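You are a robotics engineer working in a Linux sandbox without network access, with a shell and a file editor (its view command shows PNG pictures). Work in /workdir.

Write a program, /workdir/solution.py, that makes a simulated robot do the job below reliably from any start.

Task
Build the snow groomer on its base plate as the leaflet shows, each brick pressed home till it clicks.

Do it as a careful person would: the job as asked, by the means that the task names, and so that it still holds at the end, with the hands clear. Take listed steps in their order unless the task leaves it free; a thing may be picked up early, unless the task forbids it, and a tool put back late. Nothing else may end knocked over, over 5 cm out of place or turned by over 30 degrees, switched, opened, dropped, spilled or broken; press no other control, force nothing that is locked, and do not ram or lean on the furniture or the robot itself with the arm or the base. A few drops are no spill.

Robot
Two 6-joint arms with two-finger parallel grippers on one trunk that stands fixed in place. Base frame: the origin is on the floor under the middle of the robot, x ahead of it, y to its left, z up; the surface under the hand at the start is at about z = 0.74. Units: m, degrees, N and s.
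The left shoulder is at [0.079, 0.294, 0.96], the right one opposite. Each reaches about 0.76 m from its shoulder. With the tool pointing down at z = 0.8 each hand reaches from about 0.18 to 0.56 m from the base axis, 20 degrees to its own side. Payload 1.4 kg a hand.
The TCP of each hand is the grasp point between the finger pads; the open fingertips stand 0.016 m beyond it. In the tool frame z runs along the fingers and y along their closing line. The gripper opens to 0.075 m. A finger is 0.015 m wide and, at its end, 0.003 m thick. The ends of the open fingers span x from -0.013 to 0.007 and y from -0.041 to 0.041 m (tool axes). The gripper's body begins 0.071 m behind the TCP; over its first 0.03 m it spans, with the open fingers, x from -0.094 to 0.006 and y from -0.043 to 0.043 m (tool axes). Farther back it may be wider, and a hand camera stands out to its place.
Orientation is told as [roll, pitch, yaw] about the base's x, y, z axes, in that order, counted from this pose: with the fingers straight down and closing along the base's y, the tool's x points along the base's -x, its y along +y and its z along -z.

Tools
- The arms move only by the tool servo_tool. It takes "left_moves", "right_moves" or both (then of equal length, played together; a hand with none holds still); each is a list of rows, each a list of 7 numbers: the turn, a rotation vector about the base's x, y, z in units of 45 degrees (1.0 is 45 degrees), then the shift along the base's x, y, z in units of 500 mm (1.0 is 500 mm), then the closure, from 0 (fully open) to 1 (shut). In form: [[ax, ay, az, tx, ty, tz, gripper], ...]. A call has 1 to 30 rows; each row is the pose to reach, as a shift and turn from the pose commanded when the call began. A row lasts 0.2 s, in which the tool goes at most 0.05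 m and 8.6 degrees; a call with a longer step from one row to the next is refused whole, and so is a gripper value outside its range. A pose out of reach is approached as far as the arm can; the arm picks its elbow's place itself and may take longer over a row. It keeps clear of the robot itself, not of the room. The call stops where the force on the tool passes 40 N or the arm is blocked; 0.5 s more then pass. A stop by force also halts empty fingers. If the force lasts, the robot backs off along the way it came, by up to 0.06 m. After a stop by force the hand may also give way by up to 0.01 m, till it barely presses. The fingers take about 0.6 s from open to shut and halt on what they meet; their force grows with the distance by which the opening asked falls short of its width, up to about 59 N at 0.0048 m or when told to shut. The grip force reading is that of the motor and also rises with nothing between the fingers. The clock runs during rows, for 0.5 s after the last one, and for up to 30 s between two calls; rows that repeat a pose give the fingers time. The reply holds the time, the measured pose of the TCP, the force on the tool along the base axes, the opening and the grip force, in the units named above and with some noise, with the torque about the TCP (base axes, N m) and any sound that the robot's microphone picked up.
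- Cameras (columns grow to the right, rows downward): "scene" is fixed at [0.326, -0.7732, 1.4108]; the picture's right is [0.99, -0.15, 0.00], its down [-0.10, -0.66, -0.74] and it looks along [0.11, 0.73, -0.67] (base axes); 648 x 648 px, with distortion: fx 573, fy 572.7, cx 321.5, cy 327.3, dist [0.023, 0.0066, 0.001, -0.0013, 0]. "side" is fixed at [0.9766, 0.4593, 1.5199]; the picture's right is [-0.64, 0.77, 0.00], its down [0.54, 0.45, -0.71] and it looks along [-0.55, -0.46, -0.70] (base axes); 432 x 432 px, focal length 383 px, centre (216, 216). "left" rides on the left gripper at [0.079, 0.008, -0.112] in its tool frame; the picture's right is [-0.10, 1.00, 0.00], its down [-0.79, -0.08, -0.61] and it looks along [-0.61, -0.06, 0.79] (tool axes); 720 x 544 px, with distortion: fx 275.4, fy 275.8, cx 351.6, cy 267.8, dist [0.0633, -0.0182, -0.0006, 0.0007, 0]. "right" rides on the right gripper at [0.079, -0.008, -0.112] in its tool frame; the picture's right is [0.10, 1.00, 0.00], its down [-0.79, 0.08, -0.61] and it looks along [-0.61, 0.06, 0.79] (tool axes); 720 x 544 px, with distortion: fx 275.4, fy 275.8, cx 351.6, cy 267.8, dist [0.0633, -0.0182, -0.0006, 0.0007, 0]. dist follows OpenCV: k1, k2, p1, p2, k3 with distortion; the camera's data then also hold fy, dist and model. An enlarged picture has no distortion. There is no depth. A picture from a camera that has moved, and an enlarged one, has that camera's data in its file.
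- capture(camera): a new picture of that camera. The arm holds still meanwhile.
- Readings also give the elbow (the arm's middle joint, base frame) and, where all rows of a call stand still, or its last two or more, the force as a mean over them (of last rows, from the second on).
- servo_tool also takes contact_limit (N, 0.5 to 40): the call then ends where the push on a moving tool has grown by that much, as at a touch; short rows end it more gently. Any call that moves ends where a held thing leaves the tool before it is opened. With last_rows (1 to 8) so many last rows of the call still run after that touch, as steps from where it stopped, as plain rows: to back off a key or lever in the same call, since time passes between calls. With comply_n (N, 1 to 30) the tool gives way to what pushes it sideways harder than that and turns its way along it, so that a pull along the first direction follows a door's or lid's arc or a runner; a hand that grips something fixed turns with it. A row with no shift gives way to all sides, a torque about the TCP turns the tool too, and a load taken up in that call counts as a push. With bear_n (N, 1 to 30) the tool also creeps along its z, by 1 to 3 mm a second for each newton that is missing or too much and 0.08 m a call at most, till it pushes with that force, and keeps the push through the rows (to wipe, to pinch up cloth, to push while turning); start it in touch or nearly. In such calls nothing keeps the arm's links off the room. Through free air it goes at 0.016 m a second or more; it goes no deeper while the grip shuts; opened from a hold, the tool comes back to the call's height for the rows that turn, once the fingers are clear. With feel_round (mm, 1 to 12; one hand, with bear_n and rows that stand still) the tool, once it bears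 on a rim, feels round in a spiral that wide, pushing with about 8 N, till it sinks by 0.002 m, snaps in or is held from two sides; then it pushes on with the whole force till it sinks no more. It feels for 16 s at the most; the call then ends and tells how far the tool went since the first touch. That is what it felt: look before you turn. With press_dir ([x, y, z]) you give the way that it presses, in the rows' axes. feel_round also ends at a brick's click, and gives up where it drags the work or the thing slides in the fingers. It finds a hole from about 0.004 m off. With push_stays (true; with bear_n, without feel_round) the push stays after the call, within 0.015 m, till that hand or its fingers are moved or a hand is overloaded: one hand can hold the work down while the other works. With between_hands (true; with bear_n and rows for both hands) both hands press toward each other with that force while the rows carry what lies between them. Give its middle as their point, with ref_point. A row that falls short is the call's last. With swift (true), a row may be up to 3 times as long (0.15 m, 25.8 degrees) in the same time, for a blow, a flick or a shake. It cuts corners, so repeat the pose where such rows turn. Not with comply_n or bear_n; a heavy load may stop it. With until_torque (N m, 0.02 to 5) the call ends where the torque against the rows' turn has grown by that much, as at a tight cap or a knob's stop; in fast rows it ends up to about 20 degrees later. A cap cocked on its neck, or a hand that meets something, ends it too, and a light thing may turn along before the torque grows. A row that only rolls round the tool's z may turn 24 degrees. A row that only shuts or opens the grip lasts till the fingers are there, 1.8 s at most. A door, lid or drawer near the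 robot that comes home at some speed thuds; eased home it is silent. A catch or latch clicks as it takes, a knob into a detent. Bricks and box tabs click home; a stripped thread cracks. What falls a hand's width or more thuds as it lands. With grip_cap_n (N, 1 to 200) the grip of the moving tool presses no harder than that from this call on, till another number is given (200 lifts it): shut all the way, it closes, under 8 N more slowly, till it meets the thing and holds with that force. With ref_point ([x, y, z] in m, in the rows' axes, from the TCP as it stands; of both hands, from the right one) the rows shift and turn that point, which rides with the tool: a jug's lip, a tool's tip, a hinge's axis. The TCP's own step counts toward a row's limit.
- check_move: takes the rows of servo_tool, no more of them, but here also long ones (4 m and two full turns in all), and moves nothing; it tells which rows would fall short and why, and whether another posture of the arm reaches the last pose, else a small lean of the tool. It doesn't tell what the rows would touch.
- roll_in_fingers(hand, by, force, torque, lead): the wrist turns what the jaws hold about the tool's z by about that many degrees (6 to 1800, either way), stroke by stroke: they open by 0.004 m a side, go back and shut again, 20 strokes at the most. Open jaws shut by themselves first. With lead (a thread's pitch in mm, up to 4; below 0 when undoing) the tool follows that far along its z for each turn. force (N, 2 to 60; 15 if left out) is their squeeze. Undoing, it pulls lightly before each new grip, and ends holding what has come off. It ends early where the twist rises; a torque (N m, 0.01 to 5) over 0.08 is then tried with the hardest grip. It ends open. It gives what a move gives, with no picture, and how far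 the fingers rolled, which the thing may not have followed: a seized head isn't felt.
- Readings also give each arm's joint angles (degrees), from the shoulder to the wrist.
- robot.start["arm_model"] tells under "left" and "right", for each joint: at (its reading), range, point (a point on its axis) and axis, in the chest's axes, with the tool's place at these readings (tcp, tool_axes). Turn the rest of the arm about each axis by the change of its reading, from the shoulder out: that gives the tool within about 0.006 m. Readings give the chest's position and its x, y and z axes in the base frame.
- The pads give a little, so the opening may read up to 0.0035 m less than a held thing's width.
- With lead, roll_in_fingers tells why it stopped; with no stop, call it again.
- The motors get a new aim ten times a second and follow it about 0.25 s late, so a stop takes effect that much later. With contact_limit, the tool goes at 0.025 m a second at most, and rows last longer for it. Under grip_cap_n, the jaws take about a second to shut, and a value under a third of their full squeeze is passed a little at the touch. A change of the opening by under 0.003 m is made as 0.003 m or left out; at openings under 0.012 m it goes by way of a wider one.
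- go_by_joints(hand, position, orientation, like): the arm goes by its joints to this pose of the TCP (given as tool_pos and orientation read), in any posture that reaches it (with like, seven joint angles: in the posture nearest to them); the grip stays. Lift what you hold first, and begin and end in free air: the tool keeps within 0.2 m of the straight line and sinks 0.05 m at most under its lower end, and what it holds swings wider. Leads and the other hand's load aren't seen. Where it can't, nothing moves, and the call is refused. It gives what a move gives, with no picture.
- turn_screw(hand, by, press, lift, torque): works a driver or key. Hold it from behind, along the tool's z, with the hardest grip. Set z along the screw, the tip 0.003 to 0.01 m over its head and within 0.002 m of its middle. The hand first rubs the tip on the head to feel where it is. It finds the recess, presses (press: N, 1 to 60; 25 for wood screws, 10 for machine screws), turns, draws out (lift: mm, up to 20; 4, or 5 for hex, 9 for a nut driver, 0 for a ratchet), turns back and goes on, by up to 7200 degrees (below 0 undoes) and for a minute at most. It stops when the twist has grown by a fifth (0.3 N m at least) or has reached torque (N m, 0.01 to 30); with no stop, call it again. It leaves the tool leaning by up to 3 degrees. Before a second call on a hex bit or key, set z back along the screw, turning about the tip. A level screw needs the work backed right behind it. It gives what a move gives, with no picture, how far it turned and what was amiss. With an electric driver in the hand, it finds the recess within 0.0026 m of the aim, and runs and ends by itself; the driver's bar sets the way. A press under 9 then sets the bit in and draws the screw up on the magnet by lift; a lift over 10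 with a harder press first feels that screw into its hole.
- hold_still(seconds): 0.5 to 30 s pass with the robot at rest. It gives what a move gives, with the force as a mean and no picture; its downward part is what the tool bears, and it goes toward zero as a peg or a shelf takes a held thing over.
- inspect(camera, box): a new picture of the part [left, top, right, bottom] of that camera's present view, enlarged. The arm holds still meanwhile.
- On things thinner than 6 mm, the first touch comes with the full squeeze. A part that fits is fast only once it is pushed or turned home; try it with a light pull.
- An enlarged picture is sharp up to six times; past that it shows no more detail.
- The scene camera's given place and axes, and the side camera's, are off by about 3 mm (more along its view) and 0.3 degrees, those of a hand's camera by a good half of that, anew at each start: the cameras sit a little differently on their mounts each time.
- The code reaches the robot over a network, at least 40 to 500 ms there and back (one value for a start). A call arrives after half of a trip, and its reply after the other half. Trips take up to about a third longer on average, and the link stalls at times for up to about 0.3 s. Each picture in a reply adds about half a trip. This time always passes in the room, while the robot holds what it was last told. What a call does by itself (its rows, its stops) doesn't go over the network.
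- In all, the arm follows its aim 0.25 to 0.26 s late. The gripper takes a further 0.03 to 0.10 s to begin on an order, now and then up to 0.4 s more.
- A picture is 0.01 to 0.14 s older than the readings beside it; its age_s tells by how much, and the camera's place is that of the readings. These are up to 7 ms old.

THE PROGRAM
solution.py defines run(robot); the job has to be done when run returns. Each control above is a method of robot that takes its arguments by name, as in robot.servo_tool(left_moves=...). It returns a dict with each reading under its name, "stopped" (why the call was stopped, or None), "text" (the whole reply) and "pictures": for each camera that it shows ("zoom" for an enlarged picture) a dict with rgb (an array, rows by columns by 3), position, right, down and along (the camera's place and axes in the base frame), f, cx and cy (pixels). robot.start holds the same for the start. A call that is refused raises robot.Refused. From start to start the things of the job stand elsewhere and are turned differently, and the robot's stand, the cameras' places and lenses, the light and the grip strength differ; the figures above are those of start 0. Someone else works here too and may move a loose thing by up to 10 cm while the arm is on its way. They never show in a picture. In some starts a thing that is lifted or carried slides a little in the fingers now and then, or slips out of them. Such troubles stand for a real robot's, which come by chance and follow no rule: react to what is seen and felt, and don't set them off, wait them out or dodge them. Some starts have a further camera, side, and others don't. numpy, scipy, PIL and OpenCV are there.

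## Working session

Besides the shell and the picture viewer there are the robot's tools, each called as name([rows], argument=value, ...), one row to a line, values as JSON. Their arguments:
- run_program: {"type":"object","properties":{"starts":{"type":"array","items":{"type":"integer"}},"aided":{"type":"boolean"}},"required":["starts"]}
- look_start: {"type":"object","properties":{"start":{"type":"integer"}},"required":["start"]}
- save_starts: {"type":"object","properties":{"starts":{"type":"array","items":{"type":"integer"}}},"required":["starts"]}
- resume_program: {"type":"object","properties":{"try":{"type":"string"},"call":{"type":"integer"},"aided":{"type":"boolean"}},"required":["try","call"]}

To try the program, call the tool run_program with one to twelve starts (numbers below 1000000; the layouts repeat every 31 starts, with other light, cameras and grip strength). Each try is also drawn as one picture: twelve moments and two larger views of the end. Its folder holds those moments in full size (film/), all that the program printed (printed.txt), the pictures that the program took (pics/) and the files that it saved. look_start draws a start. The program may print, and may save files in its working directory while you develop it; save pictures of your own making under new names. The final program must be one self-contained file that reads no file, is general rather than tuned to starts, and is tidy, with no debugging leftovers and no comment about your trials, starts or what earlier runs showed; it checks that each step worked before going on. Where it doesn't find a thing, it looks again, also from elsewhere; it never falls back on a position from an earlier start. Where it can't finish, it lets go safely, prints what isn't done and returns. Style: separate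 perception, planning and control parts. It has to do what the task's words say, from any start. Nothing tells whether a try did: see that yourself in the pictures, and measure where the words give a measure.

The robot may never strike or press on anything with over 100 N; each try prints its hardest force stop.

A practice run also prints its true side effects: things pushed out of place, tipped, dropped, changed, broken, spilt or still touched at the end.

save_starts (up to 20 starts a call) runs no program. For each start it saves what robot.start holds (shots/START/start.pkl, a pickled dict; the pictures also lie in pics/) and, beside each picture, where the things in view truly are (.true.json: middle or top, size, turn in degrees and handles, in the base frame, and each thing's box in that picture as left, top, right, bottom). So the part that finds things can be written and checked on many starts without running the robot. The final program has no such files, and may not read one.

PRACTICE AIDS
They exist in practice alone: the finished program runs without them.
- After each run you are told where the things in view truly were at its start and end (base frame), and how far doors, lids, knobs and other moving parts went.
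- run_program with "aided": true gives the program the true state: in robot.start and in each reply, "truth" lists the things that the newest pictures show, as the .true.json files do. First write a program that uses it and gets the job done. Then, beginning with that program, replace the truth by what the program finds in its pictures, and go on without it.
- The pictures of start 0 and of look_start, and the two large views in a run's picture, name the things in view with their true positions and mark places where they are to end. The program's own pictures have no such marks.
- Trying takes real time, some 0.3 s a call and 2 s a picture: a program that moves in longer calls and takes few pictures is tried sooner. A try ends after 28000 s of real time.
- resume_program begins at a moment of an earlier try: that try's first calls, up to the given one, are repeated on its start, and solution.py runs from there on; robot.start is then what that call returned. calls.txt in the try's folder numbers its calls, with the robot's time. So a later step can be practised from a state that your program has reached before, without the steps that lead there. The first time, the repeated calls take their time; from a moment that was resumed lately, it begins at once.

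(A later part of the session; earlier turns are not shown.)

```bash
cd /workdir && cat src/e_calib.py src/f_plan.py
```

```text
# ======================================================================================
# Perception: where the hands truly are
# ======================================================================================

class ArmModel:
    """How a hand and its camera differ from the motor readings.

    The values are the joints' offsets, their sag, the camera's mount, and the TCP's error in a middle posture.
    The last is small, since the readings are zeroed there."""

    USUAL = np.r_[np.radians([0, -0.2, 0.6, 0, 0, 0, 0.6, 0, 0.7]), np.zeros(9)]
    SPREAD = np.r_[np.radians([0.6, 0.4, 0.6, 3.5, 2.5, 2.5, 0.3, 0.5, 0.4]), [0.002] * 3, [0.003] * 3, [0.0015] * 3]
    STRAIGHT = np.radians(12)       # the least bend of the elbow

    def __init__(self, kinematics, mount):
        self.kinematics, self.mount, self.base = kinematics, mount, kinematics.base
        self.middle = kinematics.inverse(frame((self.base[0] + 0.35, self.base[1], TABLE + 0.15), TOOL_DOWN))
        self.adopt(self.USUAL)
        self.leeway = np.array([0.05, 0.05, 0.03, 0.1, 0.1, 0.2])
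        self.tips = None        # the middle between the fingertips in the camera's frame

    def adopt(self, values):
        self.values, forward = values, self.kinematics.forward
        self.shift = values[15:] - (forward(self.middle + self.offsets(self.middle)) - forward(self.middle))[:3, 3]
        self.true_mount = self.mount @ twist(values[9:15])

    def offsets(self, q):
        """True joint angles less read ones."""
        upper, fore, hand = np.moveaxis(np.sin(np.cumsum((q - self.kinematics.zero)[..., 1:4], -1)), -1, 0)
        sag = np.stack([0 * hand, upper + 0.6 * fore - 1.2, fore - 0.9, hand, 0 * hand, 0 * hand], -1)
        return self.values[:6] + sag * np.r_[0, self.values[6:9], 0, 0]

    def shift_at(self, azimuth, bend):
        """It is the joints that make the shift, so it differs toward a stretched elbow."""
        out, link, half = outward(azimuth), self.kinematics.upper, np.maximum(bend, self.STRAIGHT) / 2
        along = out @ self.shift
        made = 2 * link * (np.cos(half - along / (2 * link * np.sin(half))) - np.cos(half))
        return self.shift + out * (made - along)[..., None]

    def forward(self, q):
        """The true pose of the tool at these readings."""
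        q = q + self.offsets(q)
        azimuth, _, bend = (q - self.kinematics.zero)[:3]
        return shifted(self.kinematics.forward(q), self.shift_at(azimuth, bend))

    def correction(self, q):
        """Takes the read tool pose at these joint angles to the true one."""
        return self.forward(q) @ inv(self.kinematics.forward(q))

    def solve(self, pose):
        """For a true pose or a stack of them: the readings, the true joint angles and the bend left in the elbow."""
        kinematics = self.kinematics
        true = kinematics.inverse(pose)
        azimuth, _, bend = np.moveaxis((true - kinematics.zero)[..., :3], -1, 0)
        left = np.sqrt(np.maximum(bend ** 2 + 8 * (outward(azimuth) @ self.shift) / kinematics.upper, 0))
        q = kinematics.inverse(shifted(pose, -self.shift_at(azimuth, (bend + left) / 2)))
        return q - self.offsets(q - self.offsets(q)), true, np.minimum(bend, left)

    def joints(self, pose):
        """The readings that go with a true pose or a stack of them; NaN where out of reach."""
        return self.solve(pose)[0]

    def margin(self, pose):
        """How far, in degrees, the pose is from a joint's end or a stretched elbow."""
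        read, true, bend = self.solve(pose)
        room = np.minimum(np.minimum(read, true) - self.kinematics.low, self.kinematics.high - np.maximum(read, true))
        return np.nan_to_num(np.degrees(np.minimum(room.min(-1), bend - self.STRAIGHT)), nan=-90.0)


def finger_corner(views, guess):
    """The pixel of a finger's corner, or None. The finger is the wedge that stays dark while the ground changes."""
    greys = [cv2.getRectSubPix(view.rgb.mean(2).astype(np.float32), (41, 41), tuple(guess)) for view in views]
    patch = np.percentile([cv2.resize(grey, None, fx=5, fy=5, interpolation=cv2.INTER_CUBIC) for grey in greys], 67, axis=0)
    finger, ground = np.percentile(patch[150:], 10), np.median(patch[:100])
    dark = regions(patch < (finger + ground) / 2)
    if not dark or ground < 1.5 * finger:
        return None
    column, row = pixels_of(dark[0]).T
    corner = np.array([column[row < row.min() + 12].mean(), row.min()])
    around = np.linalg.norm(np.stack(np.meshgrid(*[np.arange(205)] * 2), -1) - corner, axis=2) < 35
    return guess + (corner - 102) / 5 if abs(corner - 102).max() < 50 and 0.22 < dark[0][around].mean() < 0.38 else None


def find_fingertips(views, mount, opening):
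    """The middle between the open fingers' corners in the camera's frame, or None."""
    lens, across, rays = views[0], np.array([0, (opening + FINGER[0, 3]) / 2, 0]), []
    for side in (-1, 1):
        corner = finger_corner(views, lens.pixels(apply(inv(mount), FINGER_POINT + side * across)))
        if corner is None:
            return None
        rays.append(np.r_[(corner - lens.c) / lens.f, 1])
    depths = np.linalg.lstsq(np.c_[-rays[0], rays[1]], 2 * across @ mount[:3, :3], rcond=None)[0]
    middle = depths @ rays / 2
    return middle if np.linalg.norm(apply(mount, middle) - FINGER_POINT) < 0.012 else None


@dataclass
class Sighting:
    """The base plate's pose in a hand camera's frame, with the arm's readings at that moment."""
    model: ArmModel
    q: np.ndarray
    read: np.ndarray
    plate: np.ndarray

    def seen(self):
        return self.model.correction(self.q) @ self.read @ self.model.true_mount @ self.plate


def scatter(sightings, plate):
    """How far from that pose the worst quarter of the sightings put the plate."""
    return np.percentile([gap(s.seen(), plate)[0] for s in sightings], 75)


def calibrate(sightings):
    """Fits the arms' errors so that all sightings show one level plate, and returns its pose."""
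    arms = list(dict.fromkeys(s.model for s in sightings))

    def unpack(x):
        for arm, values in zip(arms, x[4:].reshape(len(arms), -1)):
            arm.adopt(values)
        return upright(*x[:4])

    def misfit(x):
        plate = unpack(x)
        terms = [(arm.values - arm.USUAL) / arm.SPREAD for arm in arms] + [[(plate[2, 3] - TABLE) / 0.01]]
        for s in sightings:
            shift = 0.0007 + 0.002 * np.linalg.norm(s.plate[:3, 3])
            terms.append(untwist(inv(plate) @ s.seen()) / np.r_[[shift] * 3, [0.004] * 3])
        for arm in arms:
            if arm.tips is not None:
                terms.append((apply(arm.true_mount, arm.tips) - FINGER_POINT) / 0.0002)
        return np.concatenate(terms)

    guess = sightings[0].seen()
    start = np.concatenate([[*guess[:2, 3], TABLE, yaw_of(guess)]] + [arm.values for arm in arms])
    return unpack(least_squares(misfit, start, x_scale=0.003, loss="soft_l1", f_scale=2.0, max_nfev=25).x)


# ======================================================================================
# Planning: what is where, and how much room it leaves
# ======================================================================================

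@dataclass(eq=False)
class Brick:
    shape: Shape
    pose: np.ndarray
    shades: list = field(default_factory=list)
    astray: bool = False        # it doesn't stand upright on the mat

    @property
    def toppled(self):
        return tilt_of(self.pose) > 0.7

    @property
    def rest(self):
        """The pose in which it would stand on the origin."""
        return self.shape.settled(self.pose[:3, :3]) if self.toppled else np.eye(4)


class Mat:
    """The part of the table that has been seen to be bare mat, with the holes that things make filled in."""

    CELL = 0.005

    def __init__(self):
        axes = [np.arange(low, high, self.CELL) for low, high in WORK_AREA.T]
        self.cells = np.stack(np.meshgrid(*axes, indexing="ij"), -1)
        self.seen = np.zeros(self.cells.shape[:2], bool)
        self.inset = np.zeros(self.seen.shape)

    def add(self, view, colours, table):
        points = np.dstack([self.cells, np.full(self.seen.shape, table)])
        pixels = view.project(points)
        self.seen |= morph(view.inside(pixels) & view.at(colours.mat, pixels), cv2.MORPH_OPEN, 3)
        whole = morph(np.pad(self.seen, 40), cv2.MORPH_CLOSE, 0.17 / self.CELL)
        self.inset = cv2.distanceTransform(whole.astype(np.uint8), cv2.DIST_L2, 5)[40:-40, 40:-40] * self.CELL

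    def depth(self, points):
        """How far inside the mat's edge the points are."""
        index = np.round((points[..., :2] - WORK_AREA[0]) / self.CELL).astype(int).clip(0, np.array(self.seen.shape) - 1)
        return self.inset[index[..., 0], index[..., 1]]


class World:
    """What the robot knows of the table and the things on it."""

    def __init__(self):
        self.table, self.mat = TABLE, Mat()
        self.plate, self.plate_lost = None, False
        self.loose, self.built, self.in_hand = [], [], None
        self.dropped = []       # bricks that got away, with the poses that they last had
        self.disturbed = False  # bricks may have fallen over

    def model(self, without=None):
        """The plate and what is built on it, in the plate's frame."""
        return alone(BASE_PLATE) + [(seat.shape, seat.pose) for seat in self.built if seat is not without]

    def bricks(self, without=None):
        return [(brick.shape, brick.pose) for brick in self.loose if brick is not without]

    def things(self, without=None):
        model = [] if self.plate is None else [(shape, self.plate @ pose) for shape, pose in self.model(without)]
        return model + self.bricks(without)

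    def to_build(self):
        return [seat for seat in LEAFLET if seat not in self.built]

    def missing(self):
        """The shapes that are still needed and whose places aren't known."""
        shapes = [seat.shape for seat in self.to_build()]
        for brick in filter(None, self.loose + [self.in_hand]):
            shapes.remove(brick.shape)
        return shapes

    def add(self, finds):
        """Takes in the finds that stand for missing bricks, best first."""
        for find in sorted(finds, key=lambda find: -find.score):
            fitting = [shape for shape in self.missing() if alike(shape, find.shape)]
            if fitting and all(gap(brick.pose, find.pose)[0] > 0.014 for brick in self.loose):
                self.loose.append(Brick(fitting[0], find.pose, [find.shade]))
                self.place(self.loose[-1], find.pose)
        self.name_by_shade()

    def lookalikes(self):
        """The loose bricks that only their shade tells apart."""
        return [brick for brick in self.loose if alike(brick.shape, GREY_2X4)]

    def name_by_shade(self):
        bricks = self.lookalikes()
        shapes = [shape for shape in self.missing() + [brick.shape for brick in bricks] if alike(shape, GREY_2X4)]
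        if bricks:
            misfit = np.subtract.outer([np.median(b.shades) for b in bricks], [SHADES[s.colour] for s in shapes]) ** 2
            for i, j in zip(*linear_sum_assignment(misfit * [[min(len(b.shades), 5)] for b in bricks])):
                bricks[i].shape = shapes[j]

    def level(self, pose):
        """The pose as it must be for a thing that stands on the table."""
        return upright(*pose[:2, 3], self.table, yaw_of(pose))

    def bears(self, shape, pose):
        """Whether a brick with this pose would rest on the table or on something that stands there."""
        points = apply(pose, shape.points)
        return -0.003 < max(Blocks(self.things()).lift(points, 1e-4), self.table - points[:, 2].min()) < 0.007

    def levels(self, view, pixel):
        """The heights of the tops on which a brick that shows at that pixel may lie."""
        blocks, found = Blocks(self.things()), []
        for level in sorted([self.table, *blocks.top[1::2]]):
            spot = view.onto_level(pixel, level + BRICK / 2)[None] - UP * BRICK / 2
            if (level == self.table or blocks.lift(spot, 0.008) > -0.002) and blocks.lift(spot, 1e-4) < 0.002 \
                    and level > max(found, default=0) + 0.002:
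                found.append(level)
        return found

    def place(self, brick, pose):
        """Notes where a brick lies."""
        corners = apply(inv(self.plate) @ pose, brick.shape.corners)
        brick.astray = tilt_of(pose) > 0.12 or (abs(corners[:, :2]) < BASE_PLATE.half - 0.003).all(1).any()
        brick.pose = pose if brick.astray else self.level(pose)


class Blocks:
    """Upright boxes that stand for things, two for each: one for its body and one for its studs."""

    def __init__(self, things):
        rows = []
        for shape, pose in things:
            if tilt_of(pose) < 0.08:
                low, high = shape.studs.min(0), shape.studs.max(0)
                x, y, top = apply(pose, (low + high) / 2)
                rows.append([*pose[:2, 3], yaw_of(pose), *shape.half, top])
                rows.append([x, y, yaw_of(pose), *((high - low)[:2] / 2 + STUD_RADIUS), top + STUD_HEIGHT])
            else:
                points = apply(pose, shape.outline)
                centre, sides, angle = cv2.minAreaRect(points[:, :2].astype(np.float32))
                rows += [[*centre, np.radians(angle), sides[0] / 2, sides[1] / 2, points[:, 2].max()]] * 2
        rows = np.array(rows).reshape(-1, 6)
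        self.centre, self.yaw, self.half, self.top = rows[:, :2], rows[:, 2], rows[:, 3:5], rows[:, 5]

    def beside(self, points):
        """The level distance from each point to each box."""
        x, y = np.moveaxis(points[..., None, :2] - self.centre, -1, 0)
        cos, sin = np.cos(self.yaw), np.sin(self.yaw)
        return np.hypot(np.maximum(abs(x * cos + y * sin) - self.half[:, 0], 0),
                        np.maximum(abs(y * cos - x * sin) - self.half[:, 1], 0))

    def room(self, points):
        """The distance, sideways or upward, from each point to each box."""
        return np.maximum(self.beside(points), points[..., 2:] - self.top)

    def lift(self, points, aside):
        """How far the points have to rise to be over every box that is within `aside` of them."""
        return np.where(self.beside(points) < aside, self.top - points[:, 2:], -1).max(initial=-1)


@functools.lru_cache(None)
def footing(shape):
    """Points all round the underside of a shape."""
    return shape.points[shape.on_body & (shape.points[:, 2] < 0.001)][::2]


def route(arm, start, goal, points, world, over):
    """Poses that take the hand up, across and down; `points` ride with the tool and pass over all things."""
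    ends = arm.joints(np.array([start, goal]))
    if np.isnan(ends).any():
        return [goal]
    count = 1 + int(max(gap(start, goal)[0] / 0.025, np.degrees(abs(ends[1] - ends[0]).max()) / 6))
    blocks, poses, needed = Blocks(world.things()), [], world.table + BRICK + STUD_HEIGHT + over
    for share in np.linspace(0, 1, count + 1):
        pose = arm.forward(ends[0] + share * (ends[1] - ends[0]))
        pose[2, 3] = start[2, 3] + share * (goal - start)[2, 3]
        swept = apply(pose, points)
        poses.append((pose, swept[:, 2].min()))
        needed = max(needed, swept[:, 2].min() + blocks.lift(swept, 0.02) + over)
    across = [within_reach(arm, raised(pose, max(0, needed - lowest))) for pose, lowest in poses]
    return across[:1] + across + across[-1:] + [goal]


def within_reach(arm, pose):
    """The pose itself, or the nearest one toward the arm's base that the arm reaches."""
    inward = unit(np.r_[arm.base - pose[:2, 3], 0])
    for distance in np.arange(0, 0.05, 0.004):
        if arm.margin(shifted(pose, inward * distance)) > 0:
            return shifted(pose, inward * distance)
    return pose


def stance(arm, azimuth, radius, height, tilt, spin=0):
    """A tool pose given round the arm's base; angles in degrees."""
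    azimuth, tilt, spin = np.radians([azimuth, tilt, spin])
    position = np.r_[arm.base + radius * np.array([np.cos(azimuth), np.sin(azimuth)]), TABLE + height]
    return frame(position, tool_rotation(azimuth, tilt) @ turn(UP * spin))


def calibration_poses(arm, plate, count):
    """Poses of widely differing joint angles from which the hand's camera has a clear view of the plate."""
    inward = -np.sign(arm.base[1])
    poses = np.array([stance(arm, inward * azimuth, *rest) for azimuth in (-25, 0, 20, 40)
                      for rest in itertools.product((0.22, 0.33, 0.44), (0.14, 0.24), (-15, 5, 25, 45), range(-90, 91, 30))])
    corners, good = apply(plate, BASE_PLATE.corners), []
    for pose in poses[arm.margin(poses) > 10]:
        camera = pose @ arm.true_mount
        x, y, z = apply(inv(camera), corners).T
        sight = camera[:3, 3] - plate[:3, 3]
        if (z > 0.05).all() and (abs(x / z) < 1.0).all() and (abs(y / z + 0.5) < 0.33).all() \
                and unit(sight)[2] > 0.4 and apply(pose, HAND)[:, 2].min() > TABLE + 0.12:
            good.append(pose)
    if not good:
        return []
    joints = arm.joints(np.array(good)) * [1, 1, 1, 1, 1, 0.4]
    chosen = [int(np.argmin([np.linalg.norm((pose - plate)[:3, 3]) for pose in good]))]
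    while len(chosen) < min(count, len(good)):
        chosen.append(int(np.linalg.norm(joints[:, None] - joints[chosen], axis=2).min(1).argmax()))
    return [good[i] for i in sorted(chosen, key=lambda i: joints[i, 5])]
```

```bash
cd /workdir && sed -n 1,270p src/g_grasps.py
```

```text
# ======================================================================================
# Planning: how to hold a brick
# ======================================================================================

TILTS = (-30, -20, -10, 0, 10, 20, 30, 35, 40, 45, 50, 55)
PAD = box_points((-0.0075, 0, TIP - 0.03), (0.007, 0, TIP), 0.001)
STUD_PAIR = PITCH + 2 * STUD_RADIUS


@dataclass(eq=False)
class Grasp:
    pose: np.ndarray            # the tool in the brick's frame once the fingers are shut
    approach: np.ndarray        # the same before they shut; a brick that is taken askew turns in them
    width: float
    opening: float
    cost: float
    pressing: float             # the further cost of pressing the brick home with it
    touch: bool                 # the fingertips are set down on a face before they shut

    @property
    def bearing(self):
        return tuple(np.round(self.approach[:3, :3], 2).flat)

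    @property
    def release(self):
        return min(self.opening, self.width + 0.006)


def finger_pose(tilt, low, top):
    """The tool with its lowest corner at `low` and the part of its pads below `top` centred on the origin."""
    rotation = tool_rotation(0, np.radians(tilt))
    pad = PAD @ rotation.T
    z = low - pad[:, 2].min()
    return frame((-pad[pad[:, 2] + z <= top, 0].mean(), 0, z), rotation)


def make_grasp(heading, place, tilt, low, top, width, spare, cost, pressing, touch, skew=0):
    centre, fingers = upright(0, 0, 0, heading) @ frame((*place, 0)), finger_pose(tilt, low, top)
    opening = min(OPEN, width / np.cos(skew) + 0.02 * abs(np.tan(skew)) + spare)
    pressing += 0.5 * (tilt / 10) ** 2 + 3 * (abs(tilt) > 20) if abs(tilt) <= 30 else np.inf
    return Grasp(centre @ fingers, centre @ upright(0, 0, 0, skew) @ fingers, width, opening,
                 cost + (tilt / 40) ** 2, pressing, touch)


def far_grasps(shape, heading, length, width, top):
    """Grasps for a brick at the end of the arm's reach: by its near end, or askew."""
    cost, least = 0.5 * (width > 0.05) + (top < shape.height), 0.003 if top > LIP else 0.0015
    tall = top > LIP and (shape.form != "slope" or np.cos(heading) > 0.5)
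    for tilt, low in [(45, least), (50, least), (53, least)] + ([(56, 0.009)] if tall else []):
        tips = apply(finger_pose(tilt, low, top), PAD)
        ahead = tips[tips[:, 2] <= top, 0].max()
        end = 0.006 if shape.form == "round" else 0.012 - length / 2
        yield make_grasp(heading, (end - ahead, 0), tilt, low, top, width, 0.02, cost + 1.2, np.inf, False)
        for skew in np.radians([-30, -15, 15, 30]) if width < 0.05 and shape.form != "round" else ():
            along = min(0, end + width / 2 * abs(np.tan(skew)) + 0.003 - ahead)
            yield make_grasp(heading, (along, 0), tilt, low, top, width, 0.014, cost + 2 + 4 * abs(skew), np.inf, False, skew)


def side_grasps(shape):
    for heading in np.arange(0, 2 * np.pi - 0.01, np.pi / (6 if shape.form == "round" else 2)):
        lengthwise = abs(np.cos(heading)) > 0.5
        length, width = 2 * (shape.half if lengthwise else shape.half[::-1])
        top = LIP if shape.form == "slope" and not lengthwise else shape.height
        if width > OPEN - 0.008:
            continue
        ends = [0] + [side * (length / 2 - 0.012) for side in (-1, 1) if length > 0.05]
        for tilt, low, along, spare in itertools.product(TILTS, (0.004, 0.0085) if top > LIP else (0.0015,), ends, (0.02, 0.01)):
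            cost = 0.4 * (spare < 0.015) + 0.5 * (width > 0.05) + 0.2 * (low > 0.005) + 20 * abs(along) + (top < shape.height)
            pressing = np.inf if along or top < shape.height else 0
            yield make_grasp(heading, (along, 0), tilt, low, top, width, spare, cost, pressing, False)
        yield from far_grasps(shape, heading, length, width, top)


def stud_grasps(shape):
    """Grasps across two rows of studs: upright fingers span two studs of each row, tilted ones take one."""
    for heading in np.arange(4) * np.pi / 2:
        studs = np.round(apply(upright(0, 0, 0, -heading), shape.studs)[:, :2], 4)
        columns, rows = np.unique(studs[:, 0]), np.unique(studs[:, 1])
        for tilt in TILTS:
            stops = columns if abs(tilt) > 10 else (columns[1:] + columns[:-1]) / 2
            for place in itertools.product(stops, (rows[1:] + rows[:-1]) / 2):
                off = np.linalg.norm(place)
                if shape is BASE_PLATE or off < 0.02:
                    yield make_grasp(heading, place, tilt, shape.height, shape.height + STUD_HEIGHT, STUD_PAIR, 0.004,
                                     1.5 + 10 * off + 2 * (len(rows) > 2), 0 if off < 0.001 else np.inf, True)


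def pinches(shape):
    """Grasps by the nearest stud alone, which reach farthest of all."""
    for heading, tilt in itertools.product(np.radians(np.arange(0, 360, 15)), (53, 56.5, 59.5)):
        stud = min(apply(upright(0, 0, 0, -heading), shape.studs)[:, :2], key=lambda stud: stud[0])
        yield make_grasp(heading, stud, tilt, shape.height, shape.height + STUD_HEIGHT, 2 * STUD_RADIUS, 0.0045, 8, np.inf, True)


def clears_table(pose, grasp):
    """Whether the hand stays over the table on which a brick with this pose rests at z = 0."""
    tool = pose @ grasp.approach
    return apply(tool, HAND)[:, 2].min() > 0.008 and apply(tool, hand_points(grasp.width, grasp.opening))[:, 2].min() > 0.001


def closing_lines(brick):
    """The level lines along which fingers can close on a toppled brick, as (way, middle, width) in its frame."""
    shape, up = brick.shape, brick.pose[2, :3]
    x, y, z = turn(UP * np.arctan2(up[1], up[0]) * (shape.form == "round")).T
    tall = shape.height + STUD_HEIGHT
    lines = [(x, UP * (0.7 * LIP if shape.form == "slope" else shape.height / 2), 2 * shape.half[0]),
             (y, UP * shape.height / 2, 2 * shape.half[1]), (z, shape.studs.mean(0) * [1, 1, 0] + UP * tall / 2, tall)]
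    return [(way, middle, width) for way, middle, width in lines if abs(way @ up) < 0.35 and width < OPEN - 0.008]


def toppled_grasps(brick, way, middle, width):
    """The grasps along one closing line of a toppled brick; the fingertips go as far as its middle or beyond."""
    rest, grasps = brick.rest, []
    across = rest[:3, :3] @ way
    for side, tilt, beyond, spare in itertools.product((-1, 1), (-40, -35, -27, -15, 0, 15, 30, 45, 50, 53, 60),
                                                       (0.004, 0.001, -0.002), (0.018, 0.009)):
        rotation = tool_rotation(np.arctan2(across[1], across[0]) + side * np.pi / 2, np.radians(tilt))
        pose = inv(rest) @ frame(apply(rest, middle) + rotation[:, 2] * (beyond - TIP), rotation)
        cost = 0.4 * (spare < 0.015) + 200 * (0.004 - beyond) + (tilt / 40) ** 2 + abs(way[2])
        grasps.append(Grasp(pose, pose, width, min(width + spare, OPEN), cost, np.inf, False))
    return [grasp for grasp in grasps if clears_table(rest, grasp)]


def turnings(brick, way, only_way):
    """The rests, each with a cost, that about a quarter turn round a closing line brings nearer to upright.

    A brick falls the last few degrees by itself. One that is too long to be taken by its ends is stood on one first."""
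    for angle in np.radians([100, -100, 90, -90, 80, -80]):
        rest = brick.shape.settled(brick.pose[:3, :3] @ turn(way * angle))
        if only_way and abs(way[2]) > 0.5 or tilt_of(brick.pose) - tilt_of(rest) > abs(angle) - 0.17:
            yield rest, 3 * (np.radians(100) - abs(angle))


@functools.lru_cache(None)
def grasps_of(shape):
    found = [] if shape is BASE_PLATE else [*side_grasps(shape), *pinches(shape)]
    found += stud_grasps(shape) if shape in (BASE_PLATE, RED_2X6, RED_PLATE) else ()
    return [grasp for grasp in found if clears_table(np.eye(4), grasp)]


@functools.lru_cache(None)
def pokes_at(seat):
    """Ways to press on a built brick, in the plate's frame, with a fingertip on each of two studs.

    Fingers that are as far apart as the studs can't wedge between them, nor upright ones in a lone stud's bore."""
    studs, top = seat.shape.studs[:, :2], seat.shape.height + STUD_HEIGHT
    pairs = [(a, b) for a, b in itertools.permutations(studs, 2) if np.linalg.norm(a - b) < 1.1 * PITCH]
    pokes, opening = [], (PITCH - FINGER[0, 3]) * bool(pairs)
    for a, b in pairs or [(way, -way) for way in outward(np.arange(4) * np.pi / 2)[:, :2]]:
        spot = seat.pose @ upright(*(a + b) / 2, 0, np.arctan2(*(b - a)[::-1]) + np.pi / 2)
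        for tilt in (-10, 0, 10, 20, 30) if pairs else (-10, 0, 10):
            pose = spot @ finger_pose(tilt, top, top + 0.002)
            pokes.append(Grasp(pose, pose, opening, opening, (tilt / 20) ** 2, 0, True))
    return pokes


def reach_margin(arm, poses):
    """How far these poses, and those a little over them, are from the ends of the arm's reach."""
    return np.minimum(arm.margin(poses), arm.margin(raised(poses, 0.04)))


def reach_cost(arm, poses):
    margin = reach_margin(arm, poses)
    return np.where(margin > 3.5, (np.maximum(18 - margin, 0) / 8) ** 2, np.inf)


def spare_room(blocks, pose, grasp, opening):
    """For each thing, how much more room it leaves the hand than that needs; the need grows away from the tips."""
    points = hand_points(grasp.width, opening)
    need = 0.001 + 0.05 * (TIP - points[:, 2:])
    room = blocks.room(apply(raised(pose, 0.0015 * grasp.touch), points)) - need
    return room.min(0).reshape(-1, 2).min(1)


def crowding(spare):
    return float(((0.01 - spare.clip(0, 0.01)) / 0.01).max(initial=0) ** 2) * 2


@functools.lru_cache(None)
def built_before(seat):
    return Blocks(alone(BASE_PLATE) + [(s.shape, s.pose) for s in LEAFLET[:LEAFLET.index(seat)]])


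@functools.lru_cache(None)
def seat_grasps(seat):
    """The grasps that can press a brick home at this seat, as (grasp, the brick's place on the plate, cost)."""
    found = []
    for grasp in grasps_of(seat.shape):
        for place in seat.pose @ seat.shape.turns if np.isfinite(grasp.pressing) else ():
            spare = spare_room(built_before(seat), place @ grasp.pose, grasp, grasp.release).min()
            if spare > 0:
                found.append((grasp, place, grasp.pressing + 0.7 * (1 - min(spare / 0.002, 1))))
    return found


def one_per_bearing(options, bearing, cost):
    """The cheapest of the options for each bearing, cheapest first."""
    best = {}
    for option in sorted(options, key=cost):
        best.setdefault(bearing(option), option)
    return list(best.values())


# ======================================================================================
# Planning: what to do next
# ======================================================================================

RELAY = 3.0     # the cost of setting a brick down and taking it up again


@dataclass(eq=False)
class Hold:
    """A way to take a thing; the bricks in `blockers` have to be moved first."""
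    cost: float
    arm: ArmModel
    grasp: Grasp
    blockers: list = field(default_factory=list)


@dataclass
class Step:
    """Take the brick to the goal: a pose on the table or, with a seat, on the plate. With no brick, drag the plate."""
    cost: float
    hold: Hold
    brick: Brick
    goal: np.ndarray
    seat: Seat = None


def cheapest(steps):
    return min(filter(None, steps), key=lambda step: step.cost, default=None)


def plate_path(start, goal, count):
    """Poses from the start to one goal or to each of a stack of them."""
    goal = np.asarray(goal)[..., None, :, :]
    share = np.linspace(0, 1, count)
    yaw = yaw_of(start) + share * wrap(np.arctan2(goal[..., 1, 0], goal[..., 0, 0]) - yaw_of(start))
    return level_poses(start[:3, 3] + share[:, None] * (goal - start)[..., :3, 3], yaw)


def level_poses(positions, yaws):
    positions, yaws = np.broadcast_arrays(positions, np.asarray(yaws)[..., None])
    poses = np.zeros(positions.shape[:-1] + (4, 4))
    poses[..., 0, 0] = poses[..., 1, 1] = np.cos(yaws[..., 0])
    poses[..., 1, 0], poses[..., 0, 1] = np.sin(yaws[..., 0]), -np.sin(yaws[..., 0])
    poses[..., :3, 3], poses[..., 2, 2], poses[..., 3, 3] = positions, 1, 1
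    return poses


def carried(poses, points):
    """The points as they lie for each pose of a stack."""
    return points @ np.swapaxes(poses[..., :3, :3], -1, -2) + poses[..., None, :3, 3]


class Planner:
    """Chooses the next step: bring the plate within reach, clear a brick away, bring one nearer or build it in."""

    YAWS = np.radians(np.arange(0, 360, 15))

    def __init__(self, arms, world):
        self.arms, self.world = arms, world
        self.site = None        # where the plate is to be dragged
        self.arrived = False    # it has been there
        self.shunned = {}       # further costs of bearings that failed, by (arm, shape, bearing)
        self.bad_spots = NO_POINTS    # where a brick couldn't be set down

    def shun(self, step):
```

```bash
cd /workdir && sed -n 271,520p src/g_grasps.py
```

```text
        key = (step.hold.arm, step.brick and step.brick.shape, step.hold.grasp.bearing)
        self.shunned[key] = self.shunned.get(key, 0) + 1.0

    def next_step(self):
        """The next step, or None if there is no way on."""
        step = None
        if self.site is not None and (self.at_site() or not self.arrived):
            step = self.step_for_site()
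        if step is None:
            self.site, self.arrived = self.choose_site(), False
            step = None if self.site is None else self.step_for_site()
        return step

    def at_site(self):
        return (gap(self.site, self.world.plate) < (0.015, 0.15)).all()

    def step_for_site(self):
        world = self.world
        for brick in world.loose:
            if brick.astray:
                return self.unblocked(self.clear(brick))
        if not self.at_site():
            return self.toward_site()
        self.site, self.arrived = world.plate, True
        seat = world.to_build()[0]
        steps = [self.fetch(brick, seat) for brick in world.loose if brick.shape is seat.shape]
        return self.unblocked(cheapest(steps))

    def spots(self, step):
        axes = [np.arange(low, high, step) for low, high in WORK_AREA.T]
        return np.stack(np.meshgrid(*axes, [self.world.table], indexing="ij"), -1).reshape(-1, 3)

    def distance(self, points):
        """From the nearest arm's base."""
        return np.min([np.linalg.norm(points[..., :2] - arm.base, axis=-1) for arm in self.arms], axis=0)

    # ---- the plate

    def building_cost(self, plates):
        total = np.zeros(len(plates))
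        for seat in self.world.to_build():
            alive, best = np.flatnonzero(np.isfinite(total)), np.full(len(plates), np.inf)
            options = [option for option in seat_grasps(seat) if np.allclose(option[1], seat.pose)]
            for grasp, place, cost in one_per_bearing(options, lambda o: o[0].bearing, lambda o: o[0].cost + o[2]):
                for arm in self.arms:
                    near = alive[(np.linalg.norm(plates[alive, :2, 3] - arm.base, axis=1) < 0.62)
                                 & (best[alive] > grasp.cost + cost)]
                    best[near] = np.minimum(best[near], grasp.cost + cost + reach_cost(arm, plates[near] @ place @ grasp.pose))
            total += best
        return total

    def in_the_way(self, sites):
        """For each site, which loose bricks the plate would come too near on its way there."""
        paths, found = plate_path(self.world.plate, sites, 7), []
        for brick in self.world.loose:
            points = apply(brick.pose, brick.shape.corners[::1 + 3 * (brick.shape.form == "round")])
            local = (np.r_[points, [points.mean(0)]] - paths[..., None, :3, 3]) @ paths[..., :3, :3]
            apart = np.linalg.norm((abs(local[..., :2]) - BASE_PLATE.half).clip(0), axis=-1).min(-1)
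            found.append(apart.min(-1) < np.minimum(0.02, apart[..., 0] - 0.003))
        return np.array(found, bool).reshape(-1, len(sites)).T

    def choose_site(self):
        """The pose of the plate that weighs easy building best against the work of getting it there."""
        plate, spots = self.world.plate, self.spots(0.02)
        spots = spots[(np.linalg.norm(spots - plate[:3, 3], axis=1) < 0.35) & (self.distance(spots) < 0.56)
                      & (self.world.mat.depth(spots) > BASE_PLATE.half[1])]
        sites = level_poses(spots[:, None], self.YAWS).reshape(-1, 4, 4)
        sites = sites[abs(wrap(np.arctan2(sites[:, 1, 0], sites[:, 0, 0]) - yaw_of(plate))) < np.radians(95)]
        depth = self.world.mat.depth(carried(plate_path(plate, sites, 7), footing(BASE_PLATE)[::8])).min(-1)
        sites = np.r_[[plate], sites[(depth[:, -1] > 0.012) & (depth.min(1) >= np.minimum(0.01, depth[:, 0] - 0.004))]]
        swing = np.linalg.norm((sites - plate)[:, :3, 0], axis=1)
        cost = 10 * np.linalg.norm((sites - plate)[:, :3, 3], axis=1) + swing + 0.6 * RELAY * self.in_the_way(sites).sum(1)
        cost[1:] += RELAY
        ends = [np.eye(4)] + [upright(0, 0, 0, np.pi)] * (not self.world.built)
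        costs = np.array([cost + self.building_cost(sites @ end) for end in ends])
        end, index = np.unravel_index(costs.argmin(), costs.shape)
        self.world.plate = plate @ ends[end]
        return sites[index] @ ends[end] if np.isfinite(costs.min()) else None

    def swept(self):
        """Points that the plate will pass over."""
        points = box_points((*-BASE_PLATE.half, 0), (*BASE_PLATE.half, 0), 0.025)
        return carried(plate_path(self.world.plate, self.site, 7), points).reshape(-1, 3)

    def toward_site(self):
        world = self.world
        bricks = list(itertools.compress(world.loose, self.in_the_way(self.site[None])[0]))
        if bricks:
            return self.unblocked(cheapest(map(self.clear, bricks)))
        path, grasps, options = plate_path(world.plate, self.site, 9), grasps_of(BASE_PLATE), []
        for arm in self.arms:
            costs = np.maximum.accumulate(reach_cost(arm, path @ np.array([g.pose for g in grasps])[:, None]), axis=1)
            for grasp, cost in zip(grasps, costs):
                last = np.isfinite(cost).sum() - 1
                if last > 1:
                    options.append((cost[last] + grasp.cost + 3 * (len(path) - 1 - last)
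                                    + self.shunned.get((arm, None, grasp.bearing), 0), arm, grasp, last))
        built, loose = Blocks(world.model()[1:]), Blocks(world.bricks())
        for cost, arm, grasp, last in sorted(options, key=lambda option: option[0]):
            if spare_room(built, grasp.pose, grasp, grasp.opening).min(initial=1) > 0.003 and all(
                    spare_room(loose, pose @ grasp.pose, grasp, grasp.opening).min(initial=1) > 0.003 for pose in path[:last + 1]):
                return Step(cost, Hold(cost, arm, grasp), None, path[last])

    # ---- the bricks

    def obstacles(self, brick):
        """Blocks for all other things, and a function that turns the room among them into a cost and blockers."""
        blocks, others = Blocks(self.world.things(brick)), [b for b in self.world.loose if b is not brick]
        fixed = len(self.world.model())

        def judge(pose, grasp, opening, among=slice(None)):
            spare = spare_room(blocks, pose, grasp, opening)
            blockers = list(itertools.compress(others, spare[fixed:] < 0.001))
            if spare[:fixed][among].min(initial=1) < 0:
                return np.inf, []
            return crowding(np.r_[spare[:fixed][among], spare[fixed:]]) + 1.5 * RELAY * len(blockers), blockers

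        return blocks, judge

    def holds(self, brick, grasps):
        judge, found = self.obstacles(brick)[1], []
        poses = brick.pose @ np.array([grasp.approach for grasp in grasps])
        for arm in self.arms:
            for grasp, pose, cost in zip(grasps, poses, reach_cost(arm, poses)):
                if np.isfinite(cost):
                    more, blockers = judge(pose, grasp, grasp.opening)
                    cost += more + grasp.cost + self.shunned.get((arm, brick.shape, grasp.bearing), 0)
                    found += [Hold(cost, arm, grasp, blockers)] * bool(np.isfinite(cost))
        return found

    def seatings(self, seat):
        """The ways to press a brick home with the plate at its site: (cost, place) by (arm, grasp)."""
        options, found = seat_grasps(seat), {}
        poses = self.site @ np.array([place @ grasp.pose for grasp, place, _ in options])
        for arm in self.arms:
            for (grasp, place, cost), more in zip(options, reach_cost(arm, poses)):
                if cost + more < found.get((arm, grasp), [np.inf])[0]:
                    found[arm, grasp] = cost + more, place
        return found

    def fetch(self, brick, seat):
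        """The brick's next step on its way to the seat."""
        holds, seatings, steps = self.holds(brick, grasps_of(brick.shape)), self.seatings(seat), []
        judge = self.obstacles(brick)[1]
        for hold in holds:
            if (hold.arm, hold.grasp) in seatings:
                cost, place = seatings[hold.arm, hold.grasp]
                more, blockers = judge(self.site @ place @ hold.grasp.pose, hold.grasp, hold.grasp.release, slice(0))
                both = Hold(hold.cost, hold.arm, hold.grasp, hold.blockers + blockers)
                steps.append(Step(hold.cost + cost + more, both, brick, place, seat))
        if min([step.cost for step in steps], default=np.inf) > RELAY:
            steps.append(self.relay(brick, holds, seatings, NO_POINTS, brick.rest, 1.0))
        return cheapest(steps)

    def later(self, brick):
        """The ways to press the brick home when its turn comes."""
        return self.seatings(next(seat for seat in self.world.to_build() if seat.shape is brick.shape))

    def clear(self, brick, keep_out=NO_POINTS):
        """A step that takes the brick off the plate's way and the given points, to where it is handy later."""
        if brick.toppled:
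            return self.right(brick, keep_out)
        return self.relay(brick, self.holds(brick, grasps_of(brick.shape)), self.later(brick), keep_out, brick.rest, 0.3)

    def right(self, brick, keep_out):
        """A step that turns a toppled brick toward upright, or else lays it where that can be done."""
        lines, later, steps, holds, turners = closing_lines(brick), self.later(brick), [], [], {}
        for line in lines:
            grasps = toppled_grasps(brick, *line)
            along = self.holds(brick, grasps) if grasps else []
            holds += along
            for rest, cost in turnings(brick, line[0], len(lines) == 1):
                able = [grasp for grasp in grasps if clears_table(rest, grasp)]
                turners.update({(arm, grasp): (0, None) for arm in self.arms for grasp in able})
                able = [replace(hold, cost=hold.cost + cost) for hold in along if hold.grasp in able]
                steps.append(self.relay(brick, able, later, keep_out, rest, 0.3))
        nearer = self.relay(brick, holds, turners, keep_out, brick.rest, 1.0)
        return cheapest(steps + [nearer and replace(nearer, cost=nearer.cost + 2 * RELAY)])

    def unblocked(self, step, keep_out=NO_POINTS, depth=3):
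        """The step itself, or one that moves a brick that is in its way."""
        if not step or not step.hold.blockers:
            return step
        grasp, poses = step.hold.grasp, [step.brick.pose] + ([self.site @ step.goal] if step.seat else [])
        points = np.vstack([apply(pose @ grasp.approach, hand_points(grasp.width, grasp.opening)) for pose in poses])
        keep_out = np.r_[keep_out, points[points[:, 2] < self.world.table + 0.045]]
        steps = [self.clear(brick, keep_out) for brick in step.hold.blockers] if depth else []
        return self.unblocked(cheapest(steps), keep_out, depth - 1)

    def free_spots(self, brick, blocks, keep_out):
        """Spots on the mat with room for the brick, and what their crowding costs."""
        spots = self.spots(0.02)
        spots = spots[(self.world.mat.depth(spots) > brick.shape.radius + 0.012) & (self.distance(spots) < 0.6)]
        taken = np.r_[keep_out, self.bad_spots, self.swept()]
        apart = np.minimum(blocks.beside(spots).min(1),
                           np.linalg.norm(spots[:, None, :2] - taken[:, :2], axis=2).min(1) - 0.015) - brick.shape.radius
        free = apart > 0.012
        return spots[free], 2 * (1 - np.minimum(apart[free] / 0.045, 1)) ** 2

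    def relay(self, brick, holds, seatings, keep_out, rest, haste):
        """The best step that sets the brick down elsewhere in that rest; `haste` weighs how handy it then lies."""
        blocks, judge = self.obstacles(brick)
        spots, crowded = self.free_spots(brick, blocks, keep_out)
        poses = level_poses(spots[:, None], self.YAWS).reshape(-1, 4, 4) @ rest
        finals = one_per_bearing(seatings, lambda key: (key[0], key[1].bearing), lambda key: seatings[key][0] + key[1].cost)
        if not (len(poses) and finals and holds):
            return None
        onward = 2.5 * RELAY + 40 * np.maximum(np.linalg.norm(poses[:, :2, 3] - finals[0][0].base, axis=1) - 0.42, 0)
        after = np.full(len(poses), -1)
        for index, (arm, grasp) in enumerate(finals[:40]):
            least = seatings[arm, grasp][0] + grasp.cost + self.shunned.get((arm, brick.shape, grasp.bearing), 0)
            near = np.flatnonzero((np.linalg.norm(poses[:, :2, 3] - arm.base, axis=1) < 0.62) & (onward > least))
            cost = least + reach_cost(arm, poses[near] @ grasp.pose)
            after[near[cost < onward[near]]] = index
            onward[near] = np.minimum(onward[near], cost)
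        base = RELAY + haste * onward + np.repeat(crowded, len(self.YAWS)) + 2 * np.linalg.norm((poses - brick.pose)[:, :2, 3], axis=1)
        best = None
        for hold in one_per_bearing(holds, lambda h: (h.arm, h.grasp.bearing), lambda h: h.cost)[:30]:
            near = np.flatnonzero((np.linalg.norm(poses[:, :2, 3] - hold.arm.base, axis=1) < 0.62)
                                  & (base + hold.cost < (best.cost if best else np.inf)))
            costs = base[near] + hold.cost + reach_cost(hold.arm, poses[near] @ hold.grasp.pose)
            for cost, index in sorted(zip(costs, near))[:40]:
                if cost >= (best.cost if best else np.inf):
                    break
                more, blockers = judge(poses[index] @ hold.grasp.pose, hold.grasp, hold.grasp.opening)
                if after[index] >= 0:
                    grasp = finals[after[index]][1]
                    more += haste * judge(poses[index] @ grasp.pose, grasp, grasp.opening)[0]
                if not blockers and cost + more < (best.cost if best else np.inf):
                    best = Step(cost + more, hold, brick, poses[index])
        return best

    def set_aside(self, brick, hold):
        """A step that sets down the brick that is in a hand."""
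        if self.site is None:
            self.site = self.choose_site()
        return None if self.site is None else self.relay(brick, [hold], self.later(brick), NO_POINTS, brick.rest, 0.3)

    def tamps(self, seat):
        """The best ways to press on a built brick near its middle and toward each of its sides."""
        blocks, plate = Blocks(self.world.things(seat)), self.world.plate
        free = [poke for poke in pokes_at(seat) if spare_room(blocks, plate @ poke.pose, poke, poke.opening).min() > 0]
        holds = [Hold(poke.cost + reach_cost(arm, plate @ poke.pose), arm, poke) for poke in free for arm in self.arms]
        holds, found = [hold for hold in holds if np.isfinite(hold.cost)], []
        for spot in apply(seat.pose, np.c_[[[0, 0], [1, 0], [-1, 0], [0, 1], [0, -1]] * seat.shape.half, [0] * 5]):
            best = min(holds, default=None,
                       key=lambda hold: hold.cost + 300 * np.linalg.norm(apply(hold.grasp.pose, [0, 0, TIP])[:2] - spot[:2]))
            found += [best] * (best is not None and best not in found)
        return found
```

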